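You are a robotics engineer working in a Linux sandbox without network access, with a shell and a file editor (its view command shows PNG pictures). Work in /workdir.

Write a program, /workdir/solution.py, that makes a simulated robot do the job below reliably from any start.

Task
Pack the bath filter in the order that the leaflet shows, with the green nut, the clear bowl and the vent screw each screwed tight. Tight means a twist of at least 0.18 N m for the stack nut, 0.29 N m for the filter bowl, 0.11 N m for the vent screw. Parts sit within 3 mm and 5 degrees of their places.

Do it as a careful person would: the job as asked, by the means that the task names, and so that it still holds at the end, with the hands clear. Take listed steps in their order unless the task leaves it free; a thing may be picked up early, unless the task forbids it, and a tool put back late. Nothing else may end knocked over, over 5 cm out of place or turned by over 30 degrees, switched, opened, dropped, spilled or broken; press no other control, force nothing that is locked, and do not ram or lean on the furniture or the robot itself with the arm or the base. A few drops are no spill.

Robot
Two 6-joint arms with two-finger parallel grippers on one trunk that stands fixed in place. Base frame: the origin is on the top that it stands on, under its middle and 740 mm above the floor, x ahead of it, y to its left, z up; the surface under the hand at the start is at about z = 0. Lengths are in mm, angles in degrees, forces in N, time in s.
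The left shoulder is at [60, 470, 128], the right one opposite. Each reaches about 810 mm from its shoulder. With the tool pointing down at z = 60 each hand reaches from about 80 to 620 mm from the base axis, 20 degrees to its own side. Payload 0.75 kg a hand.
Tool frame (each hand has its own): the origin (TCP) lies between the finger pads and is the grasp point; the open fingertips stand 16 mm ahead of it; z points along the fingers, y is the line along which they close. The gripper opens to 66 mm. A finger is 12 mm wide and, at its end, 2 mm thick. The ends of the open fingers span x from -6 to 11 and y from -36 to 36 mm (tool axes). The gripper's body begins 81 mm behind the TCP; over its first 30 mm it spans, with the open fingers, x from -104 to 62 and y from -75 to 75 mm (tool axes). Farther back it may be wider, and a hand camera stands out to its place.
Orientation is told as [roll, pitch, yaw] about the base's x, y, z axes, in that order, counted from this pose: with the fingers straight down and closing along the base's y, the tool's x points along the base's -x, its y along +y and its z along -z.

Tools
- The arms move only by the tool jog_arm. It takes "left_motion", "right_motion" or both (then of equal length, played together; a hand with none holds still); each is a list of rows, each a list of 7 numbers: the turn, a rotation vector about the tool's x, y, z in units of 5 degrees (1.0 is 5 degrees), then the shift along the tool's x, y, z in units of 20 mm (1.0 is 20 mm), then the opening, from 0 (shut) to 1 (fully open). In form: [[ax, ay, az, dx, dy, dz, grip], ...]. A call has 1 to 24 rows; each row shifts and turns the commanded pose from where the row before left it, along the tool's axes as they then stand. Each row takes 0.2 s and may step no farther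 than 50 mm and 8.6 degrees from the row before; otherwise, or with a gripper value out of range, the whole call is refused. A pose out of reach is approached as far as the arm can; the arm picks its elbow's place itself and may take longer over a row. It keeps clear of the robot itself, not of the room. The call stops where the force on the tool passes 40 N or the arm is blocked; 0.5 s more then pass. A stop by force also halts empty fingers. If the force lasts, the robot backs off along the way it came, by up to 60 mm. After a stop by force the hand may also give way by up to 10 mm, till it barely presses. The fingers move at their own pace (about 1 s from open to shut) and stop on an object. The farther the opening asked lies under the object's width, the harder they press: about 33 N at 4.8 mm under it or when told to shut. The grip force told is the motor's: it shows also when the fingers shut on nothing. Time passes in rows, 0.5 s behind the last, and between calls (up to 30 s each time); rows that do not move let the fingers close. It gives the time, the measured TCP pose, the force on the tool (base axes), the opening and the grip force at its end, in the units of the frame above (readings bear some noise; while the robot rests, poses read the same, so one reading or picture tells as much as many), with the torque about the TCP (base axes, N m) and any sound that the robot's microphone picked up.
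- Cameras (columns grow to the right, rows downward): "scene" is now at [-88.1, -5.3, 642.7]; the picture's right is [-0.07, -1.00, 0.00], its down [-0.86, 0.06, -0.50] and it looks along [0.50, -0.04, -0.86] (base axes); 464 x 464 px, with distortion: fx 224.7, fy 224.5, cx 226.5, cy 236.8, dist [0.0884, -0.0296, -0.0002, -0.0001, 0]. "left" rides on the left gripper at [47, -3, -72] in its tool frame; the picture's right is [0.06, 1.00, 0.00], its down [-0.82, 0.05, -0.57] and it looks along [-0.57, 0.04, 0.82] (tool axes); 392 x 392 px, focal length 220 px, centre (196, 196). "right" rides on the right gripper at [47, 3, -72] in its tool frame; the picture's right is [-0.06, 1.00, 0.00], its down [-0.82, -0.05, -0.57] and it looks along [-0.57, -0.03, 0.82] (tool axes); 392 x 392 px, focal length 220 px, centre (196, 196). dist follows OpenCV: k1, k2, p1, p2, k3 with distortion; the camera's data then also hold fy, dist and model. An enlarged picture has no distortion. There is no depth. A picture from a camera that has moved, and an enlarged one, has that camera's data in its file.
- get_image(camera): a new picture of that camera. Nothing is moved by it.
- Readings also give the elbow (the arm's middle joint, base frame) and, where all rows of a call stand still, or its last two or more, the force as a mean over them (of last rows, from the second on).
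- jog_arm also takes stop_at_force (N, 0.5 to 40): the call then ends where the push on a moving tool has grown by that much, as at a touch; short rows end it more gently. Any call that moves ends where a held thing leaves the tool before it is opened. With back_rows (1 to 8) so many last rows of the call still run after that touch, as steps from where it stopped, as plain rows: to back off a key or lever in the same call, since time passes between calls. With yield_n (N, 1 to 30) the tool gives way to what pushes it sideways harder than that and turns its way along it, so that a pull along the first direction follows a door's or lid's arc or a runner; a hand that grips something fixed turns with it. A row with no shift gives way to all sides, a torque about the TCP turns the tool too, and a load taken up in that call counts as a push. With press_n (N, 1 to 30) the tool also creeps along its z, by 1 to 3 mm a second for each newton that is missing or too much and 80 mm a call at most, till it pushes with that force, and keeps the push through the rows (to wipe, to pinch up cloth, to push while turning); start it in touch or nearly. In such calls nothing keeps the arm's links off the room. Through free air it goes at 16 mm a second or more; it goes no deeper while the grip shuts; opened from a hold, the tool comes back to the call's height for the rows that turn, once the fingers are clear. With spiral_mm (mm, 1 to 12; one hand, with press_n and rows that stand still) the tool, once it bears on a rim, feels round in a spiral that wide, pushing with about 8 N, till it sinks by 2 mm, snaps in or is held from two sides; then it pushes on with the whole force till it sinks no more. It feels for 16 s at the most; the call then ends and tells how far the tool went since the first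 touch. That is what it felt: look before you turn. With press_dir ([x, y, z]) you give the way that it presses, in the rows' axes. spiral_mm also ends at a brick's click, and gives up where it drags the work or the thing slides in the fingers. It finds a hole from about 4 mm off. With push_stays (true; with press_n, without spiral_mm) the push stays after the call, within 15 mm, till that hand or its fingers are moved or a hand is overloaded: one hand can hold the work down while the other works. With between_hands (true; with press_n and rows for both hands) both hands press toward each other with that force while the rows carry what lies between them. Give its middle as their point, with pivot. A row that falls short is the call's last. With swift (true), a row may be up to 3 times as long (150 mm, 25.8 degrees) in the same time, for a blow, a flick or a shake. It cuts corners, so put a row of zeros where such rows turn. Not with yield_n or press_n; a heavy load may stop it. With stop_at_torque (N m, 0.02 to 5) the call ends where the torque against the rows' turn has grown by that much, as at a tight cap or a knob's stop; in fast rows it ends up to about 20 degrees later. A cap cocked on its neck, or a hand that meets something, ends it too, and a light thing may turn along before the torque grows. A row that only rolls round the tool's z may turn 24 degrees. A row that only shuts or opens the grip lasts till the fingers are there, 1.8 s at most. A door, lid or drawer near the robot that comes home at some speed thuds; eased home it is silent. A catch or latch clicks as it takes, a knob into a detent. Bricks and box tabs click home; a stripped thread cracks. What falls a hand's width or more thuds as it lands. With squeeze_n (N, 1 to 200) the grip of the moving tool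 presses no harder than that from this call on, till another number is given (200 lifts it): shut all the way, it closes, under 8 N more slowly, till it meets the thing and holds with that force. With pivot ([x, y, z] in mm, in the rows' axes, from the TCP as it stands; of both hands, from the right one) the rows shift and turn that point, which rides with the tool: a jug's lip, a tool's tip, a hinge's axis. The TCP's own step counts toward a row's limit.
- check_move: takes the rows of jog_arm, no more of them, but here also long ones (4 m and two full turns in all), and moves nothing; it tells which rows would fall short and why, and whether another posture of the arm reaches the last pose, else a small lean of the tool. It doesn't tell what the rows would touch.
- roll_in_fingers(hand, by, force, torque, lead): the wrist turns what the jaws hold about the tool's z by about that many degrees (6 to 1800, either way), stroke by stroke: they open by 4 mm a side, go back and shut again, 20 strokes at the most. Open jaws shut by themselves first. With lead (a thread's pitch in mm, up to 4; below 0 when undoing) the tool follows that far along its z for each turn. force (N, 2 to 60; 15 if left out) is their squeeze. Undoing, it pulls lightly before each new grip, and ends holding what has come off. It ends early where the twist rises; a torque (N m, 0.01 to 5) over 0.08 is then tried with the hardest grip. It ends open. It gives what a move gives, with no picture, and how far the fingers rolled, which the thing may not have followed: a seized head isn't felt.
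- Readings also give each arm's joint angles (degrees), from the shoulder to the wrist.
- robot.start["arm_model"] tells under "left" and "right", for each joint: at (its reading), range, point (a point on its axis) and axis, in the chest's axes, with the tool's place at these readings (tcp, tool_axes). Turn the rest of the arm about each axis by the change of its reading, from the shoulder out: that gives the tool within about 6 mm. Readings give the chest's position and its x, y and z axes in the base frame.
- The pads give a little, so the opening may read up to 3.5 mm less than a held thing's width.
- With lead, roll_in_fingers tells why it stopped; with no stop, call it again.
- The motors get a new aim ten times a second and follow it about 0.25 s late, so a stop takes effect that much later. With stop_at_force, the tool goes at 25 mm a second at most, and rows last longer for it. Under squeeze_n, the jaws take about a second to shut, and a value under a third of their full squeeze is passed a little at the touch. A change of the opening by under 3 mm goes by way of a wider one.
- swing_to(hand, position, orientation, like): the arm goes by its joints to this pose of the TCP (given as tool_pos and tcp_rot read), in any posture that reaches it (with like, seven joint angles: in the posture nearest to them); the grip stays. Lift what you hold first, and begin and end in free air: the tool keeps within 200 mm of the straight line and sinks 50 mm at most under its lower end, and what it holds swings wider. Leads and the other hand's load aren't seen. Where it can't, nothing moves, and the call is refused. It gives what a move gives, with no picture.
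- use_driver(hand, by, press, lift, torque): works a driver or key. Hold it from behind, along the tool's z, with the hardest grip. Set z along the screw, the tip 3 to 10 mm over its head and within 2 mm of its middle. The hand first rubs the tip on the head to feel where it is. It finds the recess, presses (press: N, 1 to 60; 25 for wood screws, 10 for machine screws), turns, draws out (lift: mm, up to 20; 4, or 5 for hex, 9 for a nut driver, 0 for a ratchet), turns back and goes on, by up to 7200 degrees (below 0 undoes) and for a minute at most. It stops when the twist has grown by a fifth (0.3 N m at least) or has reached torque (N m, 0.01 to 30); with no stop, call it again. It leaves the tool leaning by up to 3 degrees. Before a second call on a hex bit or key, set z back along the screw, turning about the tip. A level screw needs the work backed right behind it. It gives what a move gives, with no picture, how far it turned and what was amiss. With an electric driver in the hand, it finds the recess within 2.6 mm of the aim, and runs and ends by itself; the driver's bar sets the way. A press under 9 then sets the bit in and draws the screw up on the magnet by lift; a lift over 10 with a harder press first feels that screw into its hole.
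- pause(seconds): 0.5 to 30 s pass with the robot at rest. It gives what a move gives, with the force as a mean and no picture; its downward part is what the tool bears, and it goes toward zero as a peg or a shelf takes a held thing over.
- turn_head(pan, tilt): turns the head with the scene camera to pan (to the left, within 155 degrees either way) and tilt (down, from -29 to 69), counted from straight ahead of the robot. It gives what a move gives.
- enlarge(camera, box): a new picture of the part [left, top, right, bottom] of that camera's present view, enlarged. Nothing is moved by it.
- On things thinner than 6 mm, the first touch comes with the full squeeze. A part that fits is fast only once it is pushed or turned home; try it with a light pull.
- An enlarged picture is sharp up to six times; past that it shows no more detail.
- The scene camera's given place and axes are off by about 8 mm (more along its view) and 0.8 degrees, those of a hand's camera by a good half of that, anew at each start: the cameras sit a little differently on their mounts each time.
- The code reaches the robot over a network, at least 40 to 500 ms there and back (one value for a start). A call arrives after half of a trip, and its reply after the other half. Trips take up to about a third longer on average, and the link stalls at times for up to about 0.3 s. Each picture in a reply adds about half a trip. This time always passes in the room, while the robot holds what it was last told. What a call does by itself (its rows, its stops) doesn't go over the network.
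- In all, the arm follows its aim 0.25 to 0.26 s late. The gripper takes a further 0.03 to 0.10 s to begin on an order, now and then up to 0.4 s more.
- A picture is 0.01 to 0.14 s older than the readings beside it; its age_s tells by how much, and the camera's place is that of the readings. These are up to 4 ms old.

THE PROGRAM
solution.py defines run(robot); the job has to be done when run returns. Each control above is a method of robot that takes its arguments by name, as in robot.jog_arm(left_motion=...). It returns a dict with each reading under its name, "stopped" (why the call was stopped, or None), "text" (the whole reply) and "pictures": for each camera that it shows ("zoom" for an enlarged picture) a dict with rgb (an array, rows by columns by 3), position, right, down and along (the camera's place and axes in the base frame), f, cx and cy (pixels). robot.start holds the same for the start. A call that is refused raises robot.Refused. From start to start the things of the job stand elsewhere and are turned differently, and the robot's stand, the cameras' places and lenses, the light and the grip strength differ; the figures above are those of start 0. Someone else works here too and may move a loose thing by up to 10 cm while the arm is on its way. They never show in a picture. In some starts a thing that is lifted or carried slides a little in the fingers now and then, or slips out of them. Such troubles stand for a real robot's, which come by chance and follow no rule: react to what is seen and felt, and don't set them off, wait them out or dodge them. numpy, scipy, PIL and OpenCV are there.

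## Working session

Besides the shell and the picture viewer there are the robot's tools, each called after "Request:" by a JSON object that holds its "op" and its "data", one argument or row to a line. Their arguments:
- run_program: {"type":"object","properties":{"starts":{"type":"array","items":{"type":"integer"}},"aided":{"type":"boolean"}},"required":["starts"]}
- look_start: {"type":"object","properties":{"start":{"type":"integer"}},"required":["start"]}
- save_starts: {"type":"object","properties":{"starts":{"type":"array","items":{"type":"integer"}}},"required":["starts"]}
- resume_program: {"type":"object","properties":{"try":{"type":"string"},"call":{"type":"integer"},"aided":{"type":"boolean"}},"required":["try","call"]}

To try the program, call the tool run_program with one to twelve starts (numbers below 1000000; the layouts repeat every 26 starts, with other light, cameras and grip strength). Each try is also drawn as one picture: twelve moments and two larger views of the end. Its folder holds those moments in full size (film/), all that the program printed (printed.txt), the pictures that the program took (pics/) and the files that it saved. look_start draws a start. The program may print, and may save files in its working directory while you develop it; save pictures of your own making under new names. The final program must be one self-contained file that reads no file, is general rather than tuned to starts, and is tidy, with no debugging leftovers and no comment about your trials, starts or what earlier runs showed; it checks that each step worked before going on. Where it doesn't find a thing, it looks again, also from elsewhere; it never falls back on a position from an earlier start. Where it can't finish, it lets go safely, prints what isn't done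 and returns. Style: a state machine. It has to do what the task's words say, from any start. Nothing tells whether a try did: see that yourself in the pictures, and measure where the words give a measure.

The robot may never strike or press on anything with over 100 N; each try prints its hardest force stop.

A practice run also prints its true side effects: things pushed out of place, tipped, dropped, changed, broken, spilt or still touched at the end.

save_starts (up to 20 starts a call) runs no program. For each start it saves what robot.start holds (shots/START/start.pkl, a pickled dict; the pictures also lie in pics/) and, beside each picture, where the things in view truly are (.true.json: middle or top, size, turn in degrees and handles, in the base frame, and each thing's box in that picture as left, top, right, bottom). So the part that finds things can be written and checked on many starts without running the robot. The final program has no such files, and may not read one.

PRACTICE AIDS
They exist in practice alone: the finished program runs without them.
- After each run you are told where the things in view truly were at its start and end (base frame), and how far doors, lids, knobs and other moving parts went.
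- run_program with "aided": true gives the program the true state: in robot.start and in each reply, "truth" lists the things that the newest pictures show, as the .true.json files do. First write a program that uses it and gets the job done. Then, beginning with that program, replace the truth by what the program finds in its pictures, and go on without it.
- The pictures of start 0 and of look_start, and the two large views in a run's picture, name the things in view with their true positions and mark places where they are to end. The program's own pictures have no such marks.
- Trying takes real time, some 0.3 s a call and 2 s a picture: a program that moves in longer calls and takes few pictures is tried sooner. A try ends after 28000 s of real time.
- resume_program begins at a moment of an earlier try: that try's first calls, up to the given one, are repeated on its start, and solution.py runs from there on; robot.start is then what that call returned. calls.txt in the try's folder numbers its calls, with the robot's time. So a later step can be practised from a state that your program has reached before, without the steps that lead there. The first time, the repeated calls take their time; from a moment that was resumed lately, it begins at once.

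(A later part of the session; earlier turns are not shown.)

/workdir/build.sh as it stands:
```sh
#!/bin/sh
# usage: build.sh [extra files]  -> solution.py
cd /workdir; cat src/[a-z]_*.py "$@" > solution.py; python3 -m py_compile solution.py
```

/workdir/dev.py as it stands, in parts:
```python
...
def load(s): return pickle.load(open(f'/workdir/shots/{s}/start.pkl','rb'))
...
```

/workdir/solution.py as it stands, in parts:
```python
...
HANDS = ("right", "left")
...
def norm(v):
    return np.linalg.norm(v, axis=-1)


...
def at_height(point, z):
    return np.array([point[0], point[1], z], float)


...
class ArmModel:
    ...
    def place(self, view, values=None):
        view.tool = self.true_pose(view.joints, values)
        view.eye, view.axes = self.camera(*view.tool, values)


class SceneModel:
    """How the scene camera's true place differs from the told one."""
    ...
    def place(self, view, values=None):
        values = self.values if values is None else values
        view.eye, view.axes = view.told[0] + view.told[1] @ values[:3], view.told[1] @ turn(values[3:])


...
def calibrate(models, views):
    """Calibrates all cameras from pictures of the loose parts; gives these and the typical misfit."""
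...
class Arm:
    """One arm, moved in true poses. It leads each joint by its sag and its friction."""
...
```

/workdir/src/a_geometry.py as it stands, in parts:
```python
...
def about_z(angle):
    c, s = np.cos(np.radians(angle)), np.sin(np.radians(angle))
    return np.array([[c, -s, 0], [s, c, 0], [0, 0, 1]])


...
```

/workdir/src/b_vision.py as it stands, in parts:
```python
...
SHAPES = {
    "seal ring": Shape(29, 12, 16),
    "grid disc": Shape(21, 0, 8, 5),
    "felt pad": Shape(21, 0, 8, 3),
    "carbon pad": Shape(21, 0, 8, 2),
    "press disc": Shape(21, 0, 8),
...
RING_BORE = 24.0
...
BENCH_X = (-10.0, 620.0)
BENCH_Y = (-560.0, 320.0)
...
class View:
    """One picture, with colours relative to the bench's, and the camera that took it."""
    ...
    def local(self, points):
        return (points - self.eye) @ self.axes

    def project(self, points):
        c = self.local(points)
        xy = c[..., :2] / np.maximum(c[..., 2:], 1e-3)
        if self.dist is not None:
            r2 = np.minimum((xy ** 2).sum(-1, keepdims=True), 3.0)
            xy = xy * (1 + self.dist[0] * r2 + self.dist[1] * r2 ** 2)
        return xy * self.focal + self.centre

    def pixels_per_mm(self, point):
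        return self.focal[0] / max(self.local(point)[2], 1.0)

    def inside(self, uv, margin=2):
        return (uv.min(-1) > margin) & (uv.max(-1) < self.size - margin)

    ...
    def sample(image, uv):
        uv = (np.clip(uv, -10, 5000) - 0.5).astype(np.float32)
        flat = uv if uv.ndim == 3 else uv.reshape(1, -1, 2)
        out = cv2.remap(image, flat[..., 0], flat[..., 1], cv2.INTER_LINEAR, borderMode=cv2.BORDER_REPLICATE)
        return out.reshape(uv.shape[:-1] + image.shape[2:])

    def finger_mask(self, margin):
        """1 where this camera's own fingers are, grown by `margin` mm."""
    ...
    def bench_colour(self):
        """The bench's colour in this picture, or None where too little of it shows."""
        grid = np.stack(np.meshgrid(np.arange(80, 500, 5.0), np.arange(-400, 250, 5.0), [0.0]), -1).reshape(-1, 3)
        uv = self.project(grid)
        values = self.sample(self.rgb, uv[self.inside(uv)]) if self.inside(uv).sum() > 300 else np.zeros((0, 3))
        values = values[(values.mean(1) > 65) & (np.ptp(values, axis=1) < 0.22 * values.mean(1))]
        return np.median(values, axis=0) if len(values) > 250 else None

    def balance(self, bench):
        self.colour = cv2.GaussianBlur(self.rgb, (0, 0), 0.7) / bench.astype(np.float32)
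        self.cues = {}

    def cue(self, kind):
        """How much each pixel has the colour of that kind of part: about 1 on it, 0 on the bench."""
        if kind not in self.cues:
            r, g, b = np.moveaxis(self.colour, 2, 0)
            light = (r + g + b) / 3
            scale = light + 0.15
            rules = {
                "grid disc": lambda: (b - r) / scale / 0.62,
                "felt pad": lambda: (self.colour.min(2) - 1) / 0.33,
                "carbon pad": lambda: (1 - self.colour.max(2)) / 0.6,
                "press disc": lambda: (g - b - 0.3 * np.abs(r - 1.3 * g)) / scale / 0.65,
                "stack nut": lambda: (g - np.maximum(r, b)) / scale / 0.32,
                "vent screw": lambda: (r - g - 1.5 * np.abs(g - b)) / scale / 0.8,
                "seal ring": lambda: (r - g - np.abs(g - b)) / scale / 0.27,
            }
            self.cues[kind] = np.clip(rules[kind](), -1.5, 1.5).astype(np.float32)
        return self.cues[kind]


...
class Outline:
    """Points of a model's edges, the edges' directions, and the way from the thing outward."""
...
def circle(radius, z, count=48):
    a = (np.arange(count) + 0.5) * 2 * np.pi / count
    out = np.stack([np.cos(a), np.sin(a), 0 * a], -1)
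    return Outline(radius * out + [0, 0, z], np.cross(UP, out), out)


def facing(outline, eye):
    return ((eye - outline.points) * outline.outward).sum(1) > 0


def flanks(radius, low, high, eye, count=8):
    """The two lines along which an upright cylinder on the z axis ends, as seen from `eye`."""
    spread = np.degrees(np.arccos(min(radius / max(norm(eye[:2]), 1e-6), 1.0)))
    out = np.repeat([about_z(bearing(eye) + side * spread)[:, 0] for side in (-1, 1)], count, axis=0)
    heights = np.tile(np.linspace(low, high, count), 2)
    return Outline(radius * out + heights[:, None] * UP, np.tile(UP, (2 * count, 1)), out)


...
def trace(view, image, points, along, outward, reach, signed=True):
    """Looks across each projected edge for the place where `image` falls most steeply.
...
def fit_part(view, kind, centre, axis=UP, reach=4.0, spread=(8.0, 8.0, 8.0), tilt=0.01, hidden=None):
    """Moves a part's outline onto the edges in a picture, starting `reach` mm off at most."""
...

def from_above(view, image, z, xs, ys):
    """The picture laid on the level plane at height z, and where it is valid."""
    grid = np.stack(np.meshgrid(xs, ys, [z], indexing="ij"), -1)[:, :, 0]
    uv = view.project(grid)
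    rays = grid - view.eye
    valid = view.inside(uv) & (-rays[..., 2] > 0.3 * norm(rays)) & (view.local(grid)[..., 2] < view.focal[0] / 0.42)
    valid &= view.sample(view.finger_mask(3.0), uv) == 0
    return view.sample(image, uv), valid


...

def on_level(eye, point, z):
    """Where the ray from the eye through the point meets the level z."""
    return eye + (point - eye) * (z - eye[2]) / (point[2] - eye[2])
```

View /workdir/v/a.png

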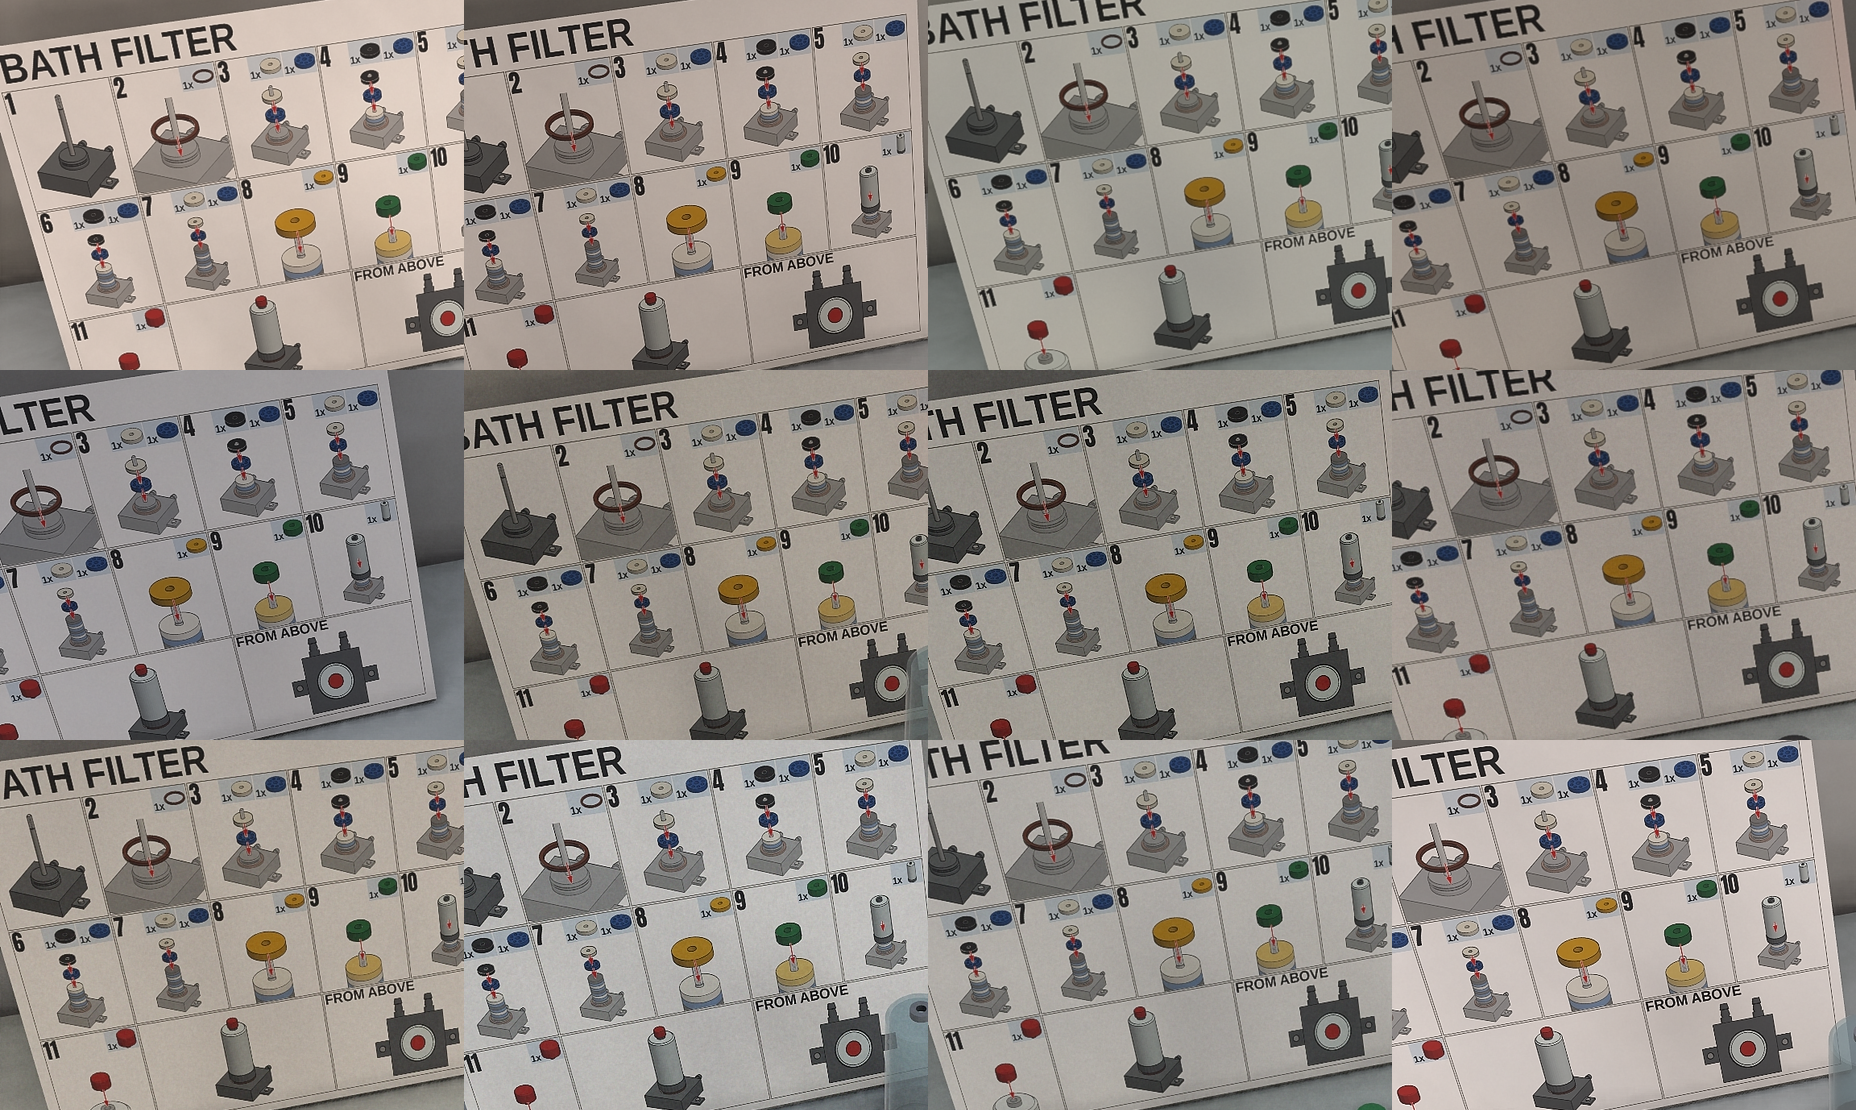

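View /workdir/v/b.png

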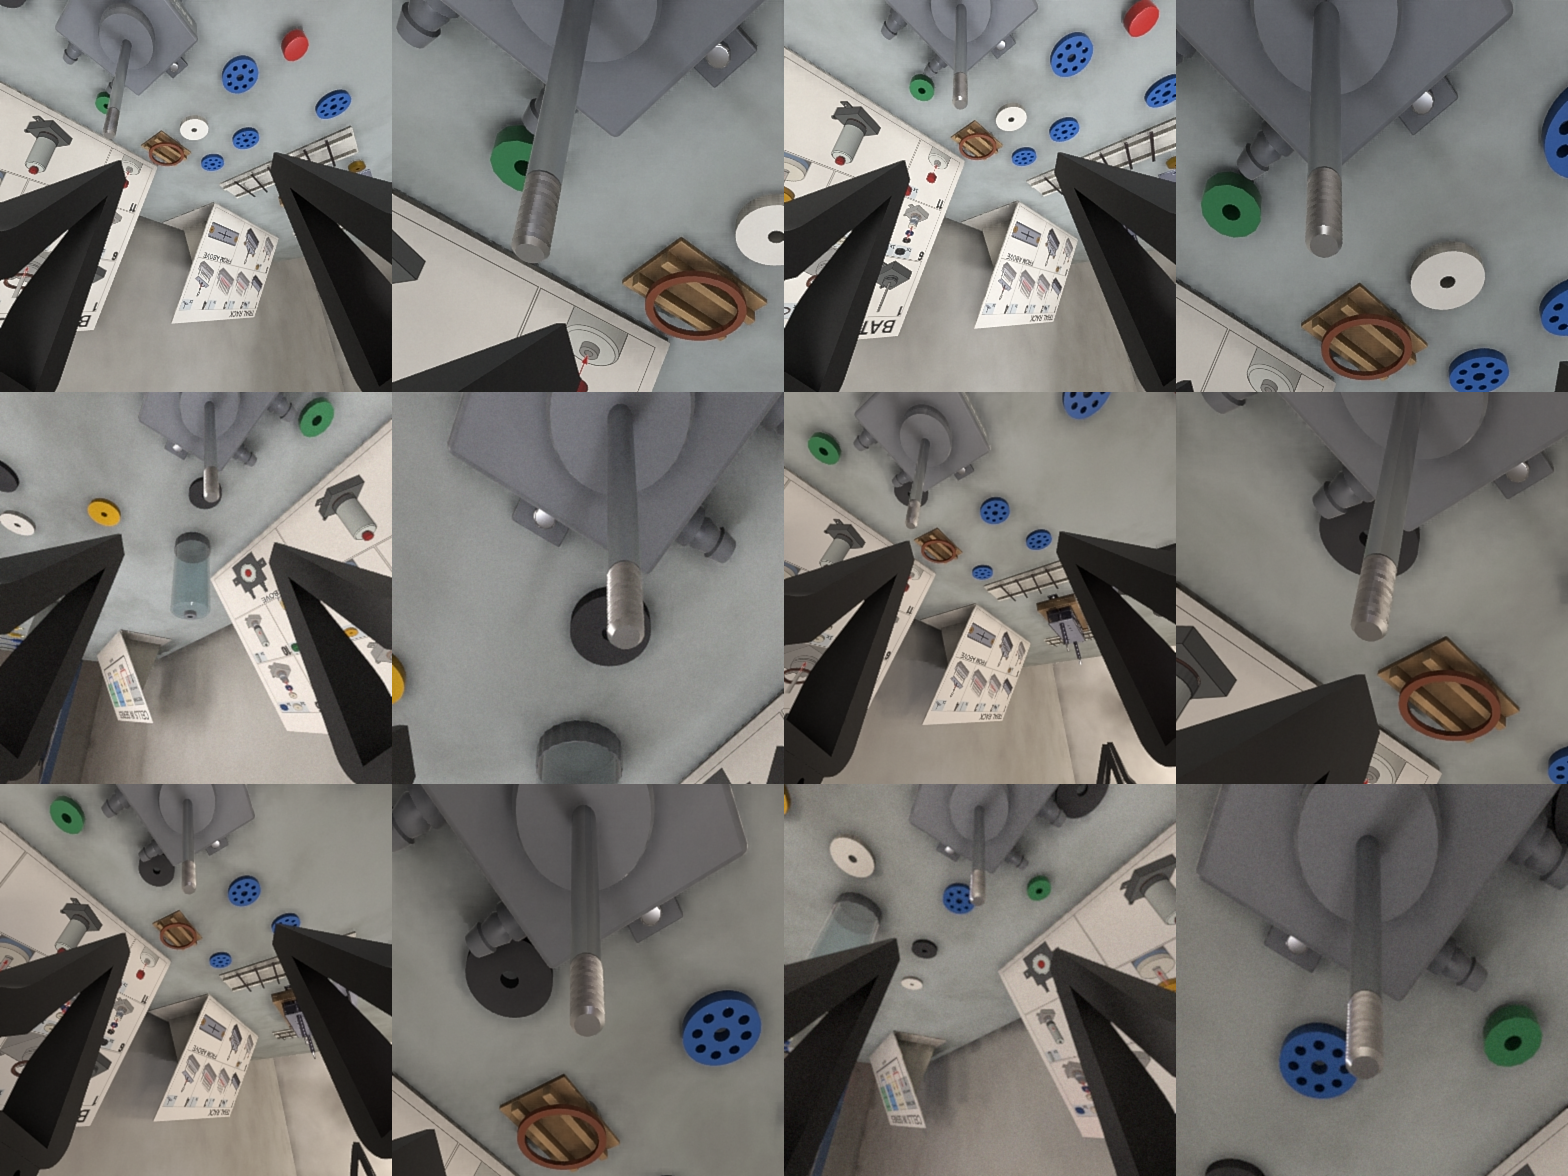

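```bash
cd /workdir; python3 - <<'E'
s=open('src/b_vision.py').read()
a=s.index('def from_above');b=s.index('def on_level')
s=s[:a]+'''class Plan:
    """A picture laid on the level plane at height z, cut to what it shows of the bench."""

    CELL = 2.5

    def __init__(self, view, z, around=None, within=None):
        bounds = (BENCH_X, BENCH_Y) if around is None else [(c - within - 40, c + within + 40) for c in around[:2]]
        xs, ys = (np.arange(*b, self.CELL) for b in bounds)
        grid = np.stack(np.meshgrid(xs, ys, [z], indexing="ij"), -1)[:, :, 0].astype(np.float32)
        uv = view.project(grid)
        rays = grid - view.eye
        valid = view.inside(uv) & (-rays[..., 2] > 0.3 * norm(rays)) & (rays @ view.axes[:, 2] < view.focal[0] / 0.42)
        valid &= view.sample(view.finger_mask(3.0), uv) == 0
        left, top, width, height = cv2.boundingRect(valid.astype(np.uint8))
        cut = np.s_[top:top + max(height, 1), left:left + max(width, 1)]
        self.view, self.points, self.uv, self.valid = view, grid[cut], uv[cut], valid[cut].astype(np.float32)
        self.shares = {}

    def lay(self, image):
        return self.view.sample(image, self.uv)

    def mean(self, laid, inner, outer):
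        """The mean over a ring about each point, and the share of that ring which the picture shows."""
        reach = int(outer / self.CELL)
        distance = self.CELL * np.hypot(*np.mgrid[-reach:reach + 1, -reach:reach + 1])
        kernel = ((distance >= inner) & (distance < outer)).astype(np.float32)
        kernel /= kernel.sum()
        if (inner, outer) not in self.shares:
            self.shares[inner, outer] = cv2.filter2D(self.valid, -1, kernel, borderType=cv2.BORDER_CONSTANT)
        share = self.shares[inner, outer]
        total = cv2.filter2D(laid * self.valid, -1, kernel, borderType=cv2.BORDER_CONSTANT)
        return total / np.maximum(share, 0.05), share

    def peaks(self, score, floor, most):
        tops = (score > floor) & (score == cv2.dilate(score, np.ones((13, 13), np.uint8)))
        return self.points[tops][np.argsort(-score[tops])[:most]].astype(float)


def find_parts(view, kinds=SHAPES, around=None, within=None):
    """The loose parts that a picture shows lying on the bench."""
    plan = Plan(view, 8.0, around, within)
    hidden = view.finger_mask(2.0)
    found = []
    for kind in kinds:
        shape = SHAPES[kind]
        cue = np.clip(plan.lay(view.cue(kind)), -0.3, 1.1)
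        body, share = plan.mean(cue, RING_BORE if kind == "seal ring" else 0, shape.radius - 0.5)
        rim, _ = plan.mean(cue, shape.radius + 3, shape.radius + 10)
        score = np.where((share > 0.55) & (body > 0.38), body - np.maximum(rim, -0.1), 0)
        for peak in plan.peaks(score, 0.28, shape.count + 5):
            guess = at_height(on_level(view.eye, peak, shape.high if kind == "felt pad" else shape.middle), shape.middle)
            loose = 0.06 * norm(guess - view.eye)
            fit = fit_part(view, kind, guess, spread=(loose,) * 3, hidden=hidden)
            if fit and fit.visible > 0.55 and fit.support > 0.6 and norm(fit.centre - guess) < 2 * loose:
                found.append(fit)
    return found


'''+s[b:]
s=s.replace("return (uv.min(-1) > margin) & (uv.max(-1) < self.size - margin)","u, v = uv[..., 0], uv[..., 1]\n        return (np.minimum(u, v) > margin) & (np.maximum(u, v) < self.size - margin)")
s=s.replace("self.colour.min(2)","np.minimum(np.minimum(r, g), b)").replace("self.colour.max(2)","np.maximum(np.maximum(r, g), b)")
open('src/b_vision.py','w').write(s)
E
cat > lib.py <<'E'
import sys,time,pickle,glob,os
os.environ['OMP_NUM_THREADS']='1';os.environ['OPENBLAS_NUM_THREADS']='1'
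exec(compile(''.join(open(f).read() for f in sorted(glob.glob('/workdir/src/[a-z]_*.py'))),'/workdir/solution.py','exec'))
from PIL import Image
np.set_printoptions(suppress=True,linewidth=180,precision=2)
STARTS=[0,1,2,3,4,5,7,8,9,10,11,12]
class FakeRobot:
    def __init__(s,start): s.start=start
def getlog(s):
    L=pickle.load(open(glob.glob(f'/workdir/runs/01[3-5]_start{s}')[0]+'/log.pkl','rb'))
    arms={h:Arm(FakeRobot(L['start']),h) for h in HANDS}
    models={'scene':SceneModel(),**{h:a.model for h,a in arms.items()}};last={}
    def mk(c,P,own=True):
        v=View(P,c,arms.get(c));models[c].place(v);col=v.bench_colour() if own else None
        if col is not None: last[c]=col
        v.balance(last[c]);return v
    S=mk('scene',L['scene'])
    views=[mk(c,P,c!='scene') for c,P in L['views']];near=[(mk(c,P),mk(c,Z,False)) for c,P,Z in L['near']]
    return L,models,S,views,near
def draw(v,lines,K=3,c=None,half=None,gain=1.2):
    im=cv2.resize(np.clip(v.rgb*gain,0,255).astype(np.uint8),None,fx=K,fy=K,interpolation=cv2.INTER_CUBIC)
    for L in lines:
        for u in np.clip(v.project(np.array(L,float)),-99,999)*K-.5: cv2.circle(im,tuple(np.int32(u*16)),12,(255,0,0),-1,cv2.LINE_AA,4)
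    if c is not None:
        half=np.array(half)*np.ones(2,int);u=np.clip(v.project(np.array(c,float))*K,half,v.size*K-half).astype(int);im=im[u[1]-half[1]:u[1]+half[1],u[0]-half[0]:u[0]+half[0]]
    return im
def tile(ims,cols,path='/workdir/v/a.png'):
    h=max(i.shape[0] for i in ims);w=max(i.shape[1] for i in ims);out=np.zeros((h*-(-len(ims)//cols),w*cols,3),np.uint8)
    for k,i in enumerate(ims): out[k//cols*h:k//cols*h+i.shape[0],k%cols*w:k%cols*w+i.shape[1]]=i
    Image.fromarray(out).save(path)
E
cat > t1.py <<'E'
exec(open('lib.py').read())
for s in map(int,sys.argv[1:]):
    L,models,S,views,near=getlog(s);t=time.time()
    parts,mis=calibrate(models,views+[n[0] for n in near])
    T=[x for x in L['truth'] if x['name'] in SHAPES]
    out=[];false=[]
    for p in parts:
        e=min(((p.centre-x['centre'])[:2] for x in T if x['name']==p.kind),key=norm)
        if norm(e)<16: out.append((e,len(p.sightings)))
        else: false.append((p.kind[:5],len(p.sightings),p.centre[:2].round().tolist()))
    E=np.array([o[0] for o in out])
    print(s,'t',round(time.time()-t,1),'mis',np.percentile(mis,[50,90]),'found',len(out),[o[1] for o in out],'shift',E.mean(0),E.std(0),'false',false,flush=True)
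    pickle.dump({k:m.values for k,m in models.items()},open(f'v/cal{s}.pkl','wb'))
E
./build.sh; (python3 t1.py 0 1 2 3 4 5 > v/o1 & python3 t1.py 7 8 9 10 11 12 > v/o2; wait; cat v/o1 v/o2)
```

```text
0 t 15.5 mis [0.46 1.1 ] found 14 [8, 16, 12, 16, 7, 14, 11, 10, 16, 10, 5, 12, 12, 8] shift [ 2.76 -1.96] [1.68 0.66] false [('felt ', 1, [467.0, 289.0]), ('felt ', 1, [458.0, 289.0]), ('carbo', 1, [503.0, 103.0])]
1 t 13.8 mis [0.5  1.24] found 14 [8, 15, 15, 11, 11, 5, 9, 16, 14, 9, 4, 8, 4, 16] shift [-2.38 -0.21] [0.72 0.62] false [('carbo', 1, [538.0, -109.0]), ('felt ', 1, [513.0, -319.0])]
2 t 14.0 mis [0.5  1.22] found 14 [16, 14, 10, 16, 9, 10, 10, 5, 11, 10, 6, 13, 7, 7] shift [3.73 0.09] [0.52 0.34] false [('felt ', 1, [466.0, 292.0]), ('felt ', 1, [457.0, 293.0])]
3 t 13.6 mis [0.51 1.12] found 14 [16, 14, 6, 8, 14, 12, 6, 7, 12, 5, 8, 13, 17, 7] shift [-0.58  0.68] [0.8  0.67] false [('carbo', 1, [543.0, 44.0])]
4 t 13.1 mis [0.55 1.05] found 14 [17, 9, 14, 17, 10, 12, 11, 8, 10, 20, 3, 7, 5, 12] shift [4.03 3.66] [1.78 1.25] false []
5 t 11.7 mis [0.55 1.12] found 14 [12, 13, 15, 11, 11, 4, 16, 8, 12, 17, 16, 7, 14, 6] shift [2.95 3.93] [1.54 1.46] false [('felt ', 1, [461.0, 296.0]), ('carbo', 1, [590.0, -10.0])]
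7 t 14.7 mis [0.48 1.02] found 14 [15, 17, 14, 13, 14, 14, 14, 10, 5, 11, 7, 3, 13, 4] shift [-0.39 -1.24] [0.5 0.5] false [('felt ', 1, [240.0, 292.0]), ('felt ', 1, [463.0, 290.0])]
8 t 13.4 mis [0.69 1.26] found 14 [15, 17, 13, 15, 11, 6, 14, 7, 18, 10, 7, 7, 4, 13] shift [4.78 1.53] [0.91 0.35] false [('carbo', 1, [319.0, -123.0]), ('carbo', 1, [266.0, -131.0])]
9 t 12.2 mis [0.53 1.17] found 14 [14, 12, 10, 15, 10, 6, 12, 5, 8, 17, 6, 5, 9, 13] shift [-2.95  4.85] [2.06 1.36] false [('carbo', 1, [598.0, -61.0]), ('felt ', 2, [234.0, 296.0]), ('carbo', 1, [587.0, -60.0]), ('felt ', 1, [454.0, 297.0]), ('felt ', 1, [445.0, 298.0]), ('felt ', 1, [573.0, -269.0])]
10 t 11.5 mis [0.46 1.09] found 14 [10, 16, 12, 15, 14, 6, 6, 16, 10, 14, 11, 7, 11, 5] shift [ 4.86 -2.64] [1.27 0.59] false [('carbo', 1, [585.0, -3.0]), ('felt ', 3, [467.0, 288.0]), ('felt ', 1, [543.0, -229.0]), ('carbo', 1, [480.0, -4.0])]
11 t 12.6 mis [0.4 1. ] found 14 [12, 14, 14, 12, 4, 12, 15, 11, 6, 20, 16, 11, 8, 4] shift [ 2.35 -2.68] [1.12 0.69] false []
12 t 12.9 mis [0.43 0.94] found 14 [13, 15, 17, 8, 11, 10, 13, 10, 17, 13, 11, 18, 8, 6] shift [-2.18  2.62] [1.27 0.93] false [('carbo', 1, [551.0, -114.0]), ('carbo', 1, [514.0, 74.0])]
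```

```bash
cd /workdir; cat >> lib.py <<'E'
def getcal(s):
    L,models,S,views,near=getlog(s)
    for k,v in pickle.load(open(f'/workdir/v/cal{s}.pkl','rb')).items(): models[k].values=v
    for v in [S]+views+[x for n in near for x in n]: models[v.camera].place(v)
    return L,models,S,views,near
E
cat > t2.py <<'E'
exec(open('lib.py').read())
def model(d,eye):
    a,b,h1,rb,h2,rr,h3,rt=d;O=[]
    for k in range(4):
        R=about_z(90*k);hw,hl=((a,b),(b,a))[k%2];t=np.linspace(-.8,.8,10)*hl
        o=Outline(np.c_[0*t+hw,t,0*t+h1]@R.T,np.tile(R[:,1],(10,1)),np.tile(R[:,0],(10,1)))
        O.append(o)
    O=O[0]+O[1]+O[2]+O[3]
    return [O,circle(rb,h2,32),flanks(rr,70,h3-4,eye,12),circle(rt,h3,16)]
d0=np.array([44,44,30,23,45,4,149,3.])
for s in map(int,sys.argv[1:]):
    L,models,S,views,near=getcal(s);V=[v for v in views if v.camera!='scene']+[x for n in near for x in n]
    x=np.r_[L['head'][:2],d0]
    for reach in (7,4,2.5,1.5,1):
        obs=[]
        for v in V:
            c=np.r_[x[:2],0];M=model(x[2:],v.eye-c);o=M[0]+M[1]+M[2]+M[3]
            keep=np.r_[~facing(M[0],v.eye-c),np.ones(32+24,bool),~facing(M[3],v.eye-c)&(reach<3)]
            uv=v.project(o.points+c);keep&=v.inside(uv)&(v.sample(v.finger_mask(2),uv)==0)&(v.local(o.points+c)[:,2]>20)
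            if keep.sum()<5: continue
            o=o[keep];ppm=v.pixels_per_mm(c+[0,0,80]);u,n,h=trace(v,np.log(v.colour.mean(2)+.05),o.points+c,o.along,o.outward,max(1.3,reach*ppm),False)
            obs.append((v,keep,u,n,np.clip(h/.15,0,1)))
        def res(x):
            c=np.r_[x[:2],0];out=[]
            for v,keep,u,n,w in obs:
                M=model(x[2:],v.eye-c);p=np.vstack([m.points for m in M])[keep]+c
                out.append(((v.project(p)-u)*n).sum(1)*w/v.pixels_per_mm(c+[0,0,80]))
            return np.concatenate(out+[(x[2:]-d0)*(1 if reach>3 else .05)])
        r=least_squares(res,x,loss='cauchy',f_scale=reach*.25,max_nfev=8);x=r.x
    print(s,x,np.median(abs(r.fun)).round(2),flush=True)
    if s==0:
        c=np.r_[x[:2],0];tile([draw(v,[m.points+c for m in model(x[2:],v.eye-c)],2,c+[0,0,70],300) for v in (near[0][0],near[0][1],near[4][1],views[8],views[10],views[11])],3)
E
(python3 t2.py 0 1 2 3 4 5 > v/o1 & python3 t2.py 7 8 9 10 11 12 > v/o2; wait; cat v/o1 v/o2)
```

```text
0 [367.28 -52.37  44.69  44.47  28.64  22.09  43.85   3.86 121.06   3.82] 0.22
1 [ 313.29 -150.17   44.44   44.65   27.96   22.07   43.1     3.8   148.75    3.21] 0.28
2 [364.59 -49.81  48.68  44.8   27.98  21.21  46.69  -0.   149.72   4.02] 0.43
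3 [314.     0.77  44.66  44.35  28.77  22.13  43.58   3.85 148.51   3.15] 0.24
4 [315.22   3.58  48.13  44.56  28.07  21.01  45.96   0.   147.55   1.  ] 0.45
5 [ 367.99  -45.42   44.75   44.58   28.42   22.11   43.52    3.91 -491.08   -7.69] 0.22
7 [364.45 -51.65  44.72  44.66  28.2   22.    43.57   3.88 148.53   3.21] 0.2
8 [  369.24     1.48    44.71    44.54    28.34    22.01    43.28    -3.86 -3820.19    25.79] 0.19
9 [362.37 -44.34  44.59  44.48  27.85  21.97  42.91   3.75 148.19   3.14] 0.25
10 [365.83 -52.86  48.64  44.58  28.17  21.75  45.07   0.   149.39   1.02] 0.44
11 [367.52 -53.07  44.71  44.67  28.19  22.09  43.38   3.91 148.63   3.16] 0.22
12 [312.89   2.93  44.64  44.56  28.21  22.02  43.59   3.88 148.65   3.21] 0.2
```

View /workdir/v/a.png

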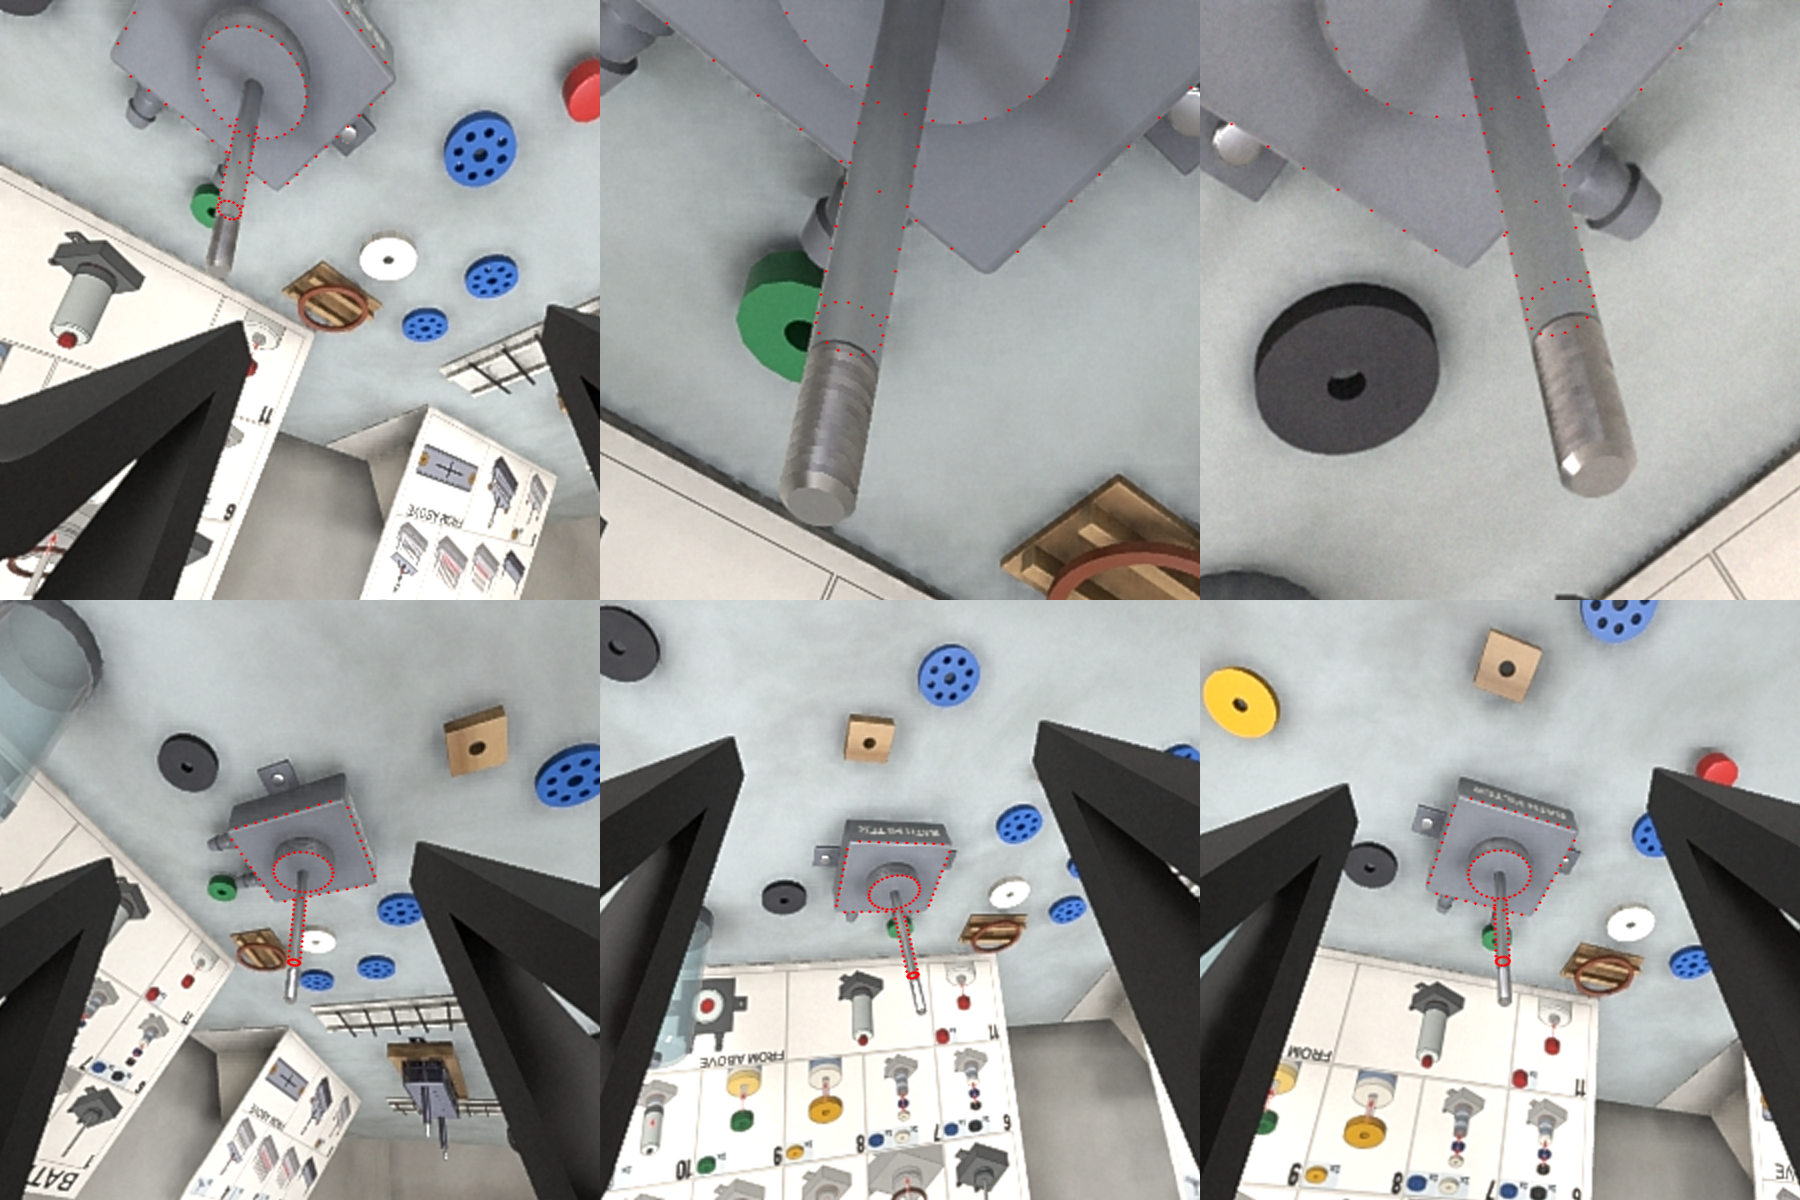

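```bash
cd /workdir; cat > t3.py <<'E'
exec(open('lib.py').read())
def model(d,eye):
    rf,hf,rt,ht,rn,hn=d
    return [circle(rf,0,32),flanks(rf,2,12,eye,3),flanks(rt,25,115,eye,10),circle(rt,ht,32),circle(rn,hn,16),circle(rf,hf,32)]
d0=np.array([28,14,26.5,123,8,129.])
ims=[]
for s in map(int,sys.argv[1:]):
    L,models,S,views,near=getcal(s);V=[v for v in views if v.camera!='scene']+[n[0] for n in near]
    T={x['name']:np.array(x['centre']) for x in L['truth']}
    sh={0:(2.8,-2),1:(-2.4,-.2),2:(3.7,0),3:(-.6,.7),4:(4,3.7),5:(3,3.9),7:(-.4,-1.2),8:(4.8,1.5),9:(-3,4.9),10:(4.9,-2.6),11:(2.3,-2.7),12:(-2.2,2.6)}[s]
    x=np.r_[T['filter bowl'][:2]+sh,d0]
    for reach in (3,2,1.5,1):
        obs=[]
        for v in V:
            c=np.r_[x[:2],0];e=v.eye-c;M=model(x[2:],e);o=M[0]+M[1]+M[2]+M[3]+M[4]+M[5]
            keep=np.r_[facing(M[0],e),np.ones(26,bool),~facing(M[3],e),~facing(M[4],e),facing(M[5],e)]
            uv=v.project(o.points+c);keep&=v.inside(uv)&(v.sample(v.finger_mask(2),uv)==0)&(v.local(o.points+c)[:,2]>20)
            if keep.sum()<5 or norm(e)>420: continue
            o=o[keep];ppm=v.pixels_per_mm(c+[0,0,80]);u,n,h=trace(v,np.log(v.colour+.05),o.points+c,o.along,o.outward,max(1.3,reach*ppm),False)
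            obs.append((v,keep,u,n,np.clip(h/.2,0,1)))
        def res(x):
            c=np.r_[x[:2],0];out=[]
            for v,keep,u,n,w in obs:
                M=model(x[2:],v.eye-c);p=np.vstack([m.points for m in M])[keep]+c
                out.append(((v.project(p)-u)*n).sum(1)*w/v.pixels_per_mm(c+[0,0,80]))
            return np.concatenate(out+[(x[2:]-d0)*.2])
        r=least_squares(res,x,loss='cauchy',f_scale=reach*.25,max_nfev=8);x=r.x
    print(s,x,np.median(abs(r.fun)).round(2),len(obs),flush=True)
    c=np.r_[x[:2],0];v=max((o for o in obs),key=lambda o:o[1].sum()-norm(o[0].eye-c)/8)[0]
    ims.append(draw(v,[m.points+c for m in model(x[2:],v.eye-c)],3,c+[0,0,80],220))
tile(ims,4)
E
python3 t3.py 0 1 2 3 4 5 7 8 9 10 11 12
```

```text
0 [ 456.39 -236.97   28.5    16.84   27.53  122.16    9.05  130.33] 0.44 7
1 [ 308.13 -414.72   28.18   17.01   25.87  123.39    8.05  127.23] 0.38 4
2 [ 188.57 -240.08   28.19   16.66   25.82  124.01    8.99  128.8 ] 0.34 9
3 [ 245.92 -199.6    28.49   16.51   28.01  119.88    9.13  129.55] 0.34 10
4 [ 285.43 -195.93   28.71   16.54   27.4   121.34    8.89  129.49] 0.39 10
5 [ 479.47 -218.59   28.17   17.03   25.95  122.81    8.57  129.6 ] 0.39 6
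7 [ 458.68 -261.13   28.44   16.85   26.11  122.7     8.76  129.31] 0.35 7
8 [295.19 -33.32  28.74  16.44  27.77 121.21   3.63 129.94] 0.51 19
9 [ 433.52 -359.68   27.      0.09   26.5   123.      8.    129.  ] 0.15 1
10 [ 478.49 -206.87   28.48   16.69   26.34  121.9     8.77  128.82] 0.4 7
11 [ 431.1  -315.43   27.58    7.3    27.63  122.39    8.    129.  ] 0.1 2
12 [ 395.03 -173.32   28.55   16.88   26.19  122.89    9.29  130.01] 0.3 7
```

View /workdir/v/a.png

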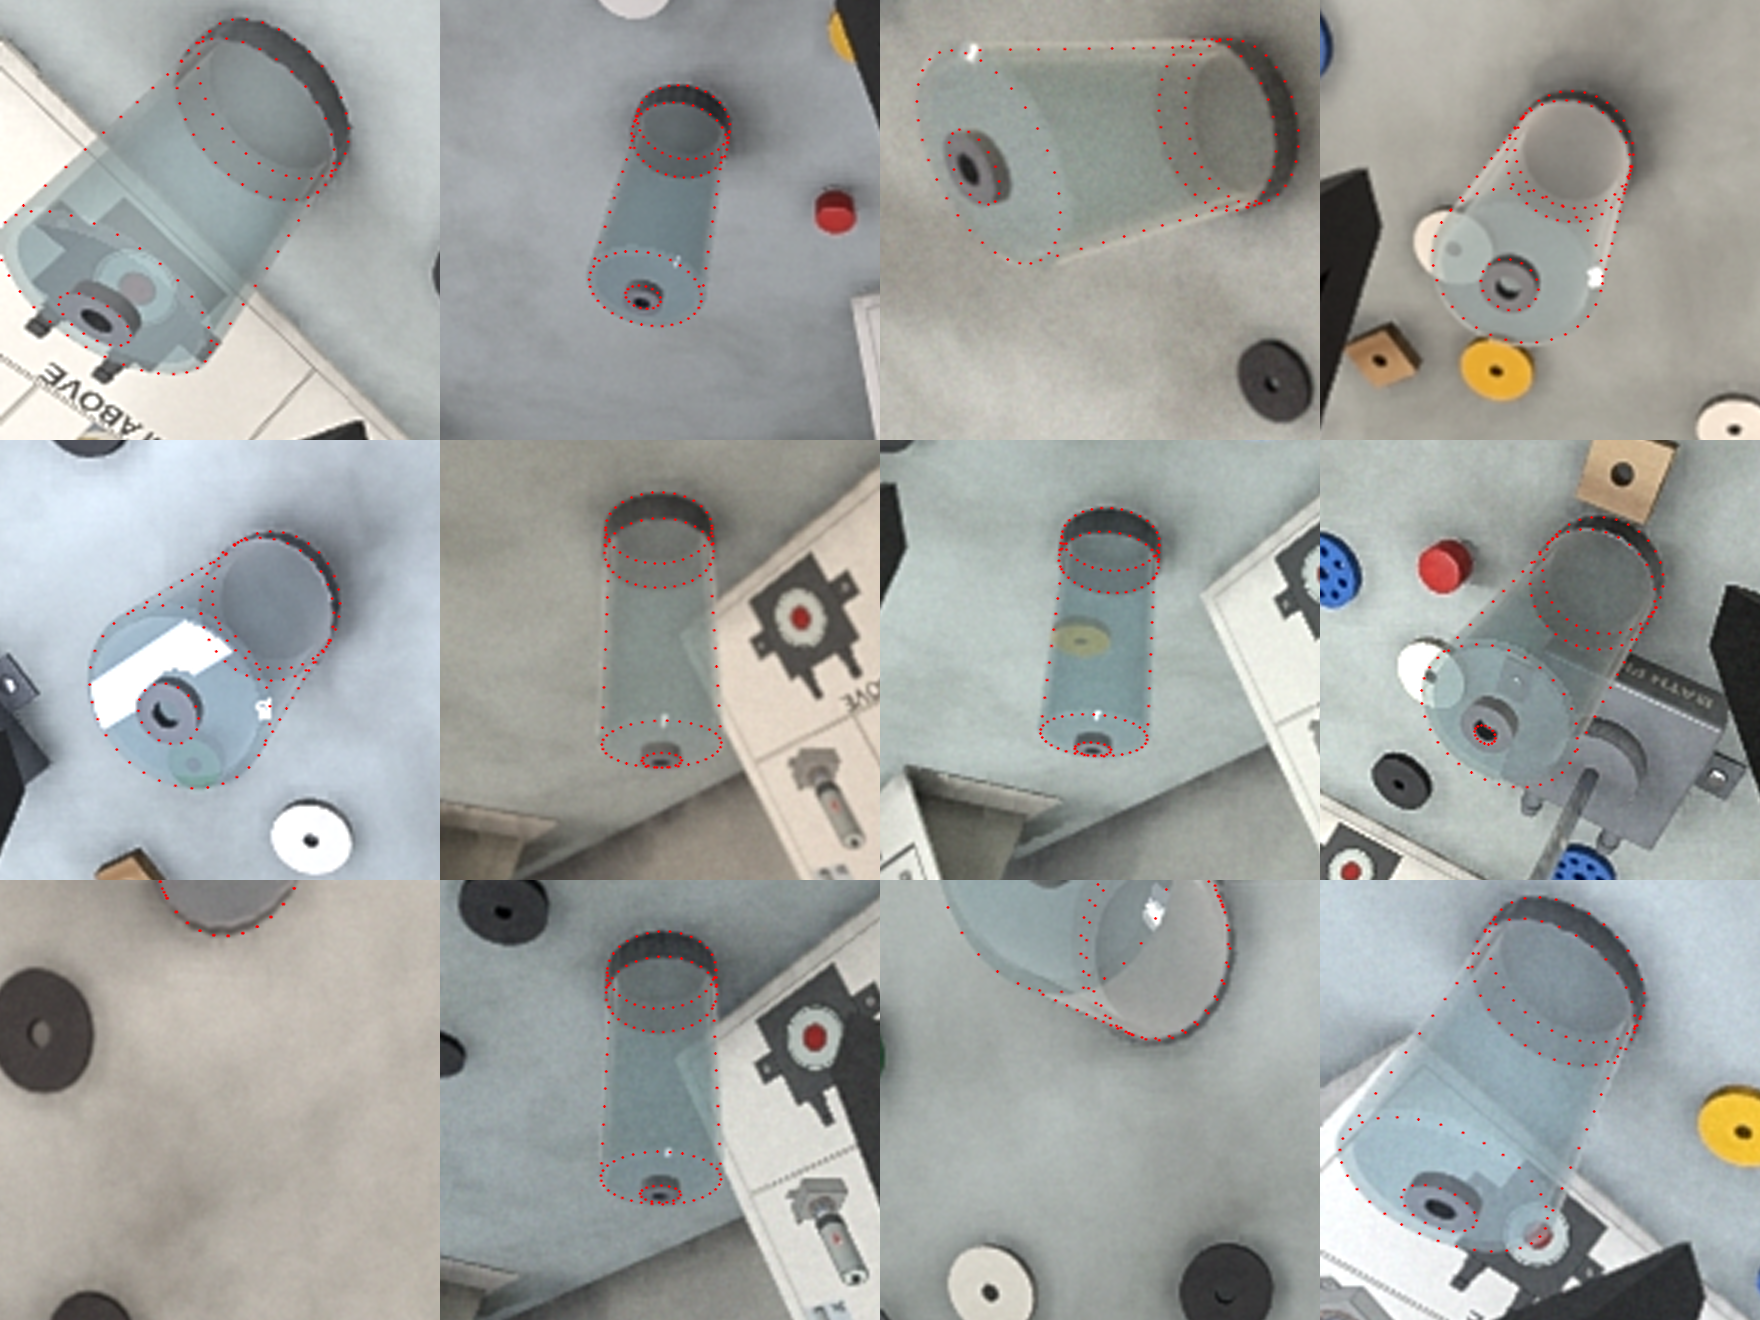

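```bash
cd /workdir; cat > t4.py <<'E'
exec(open('lib.py').read())
ims=[]
for s in (0,1,3,5,8,11):
    L,models,S,views,near=getcal(s)
    xs,ys=np.arange(760,-100,-2.),np.arange(500,-640,-2.)
    g=np.stack(np.meshgrid(xs,ys,[0],indexing='ij'),-1)[:,:,0]
    im=np.clip(S.sample(S.colour,S.project(g))*150,0,255).astype(np.uint8)
    im[(xs%100==0)]//=2;im[:,ys%100==0]//=2;ims.append(im)
    # leaflet corners
    m=(S.colour.mean(2)>1.12).astype(np.uint8);m=cv2.morphologyEx(m,cv2.MORPH_CLOSE,np.ones((3,3)))
    n,lab=cv2.connectedComponents(m);u=S.project(L['head']+[230,0,100])
    k=np.bincount(lab[int(u[1])-15:int(u[1])+15,int(u[0])-15:int(u[0])+15].ravel())[1:].argmax()+1
    c=cv2.approxPolyDP(cv2.convexHull(np.argwhere(lab==k)[:,::-1].astype(np.int32)),4,True)[:,0]+.5
    if len(c)!=4: continue
    r=np.c_[cv2.undistortPoints(((c-S.centre)/S.focal)[:,None],np.eye(3),np.array(S.dist))[:,0],np.ones(4)]@S.axes.T
    o=np.argsort(-c[:,1]);B=sorted([on_level(S.eye,S.eye+x,0) for x in r[o[:2]]],key=lambda p:p[1]);t=sorted([x/x[0] for x in r[o[2:]]],key=lambda p:p[1])
    k=(B[1][1]-B[0][1])/(t[1][1]-t[0][1]);print(s,L['head'],B,S.eye+k*t[0],S.eye+k*t[1])
tile(ims,3)
E
python3 t4.py
```

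```text
1 [ 310. -150.    0.] [array([ 486.78, -358.57,    0.  ]), array([488.13,  57.51,   0.  ])] [ 630.8  -356.63  266.28] [630.8   59.46 262.34]
3 [310.   0.   0.] [array([ 503.2 , -212.67,    0.  ]), array([487.8 , 207.01,   0.  ])] [ 636.11 -203.46  266.1 ] [636.11 216.22 259.12]
5 [360. -50.   0.] [array([ 552.54, -290.88,    0.  ]), array([550.48, 127.66,   0.  ])] [ 694.89 -288.49  262.9 ] [694.89 130.05 258.33]
8 [360.   0.   0.] [array([ 551.39, -205.87,    0.  ]), array([552.65, 211.45,   0.  ])] [ 694.45 -204.47  260.58] [694.45 212.84 256.77]
11 [360. -50.   0.] [array([ 544.96, -265.08,    0.  ]), array([551.99, 153.86,   0.  ])] [ 691.68 -265.41  259.82] [691.68 153.53 261.73]
```

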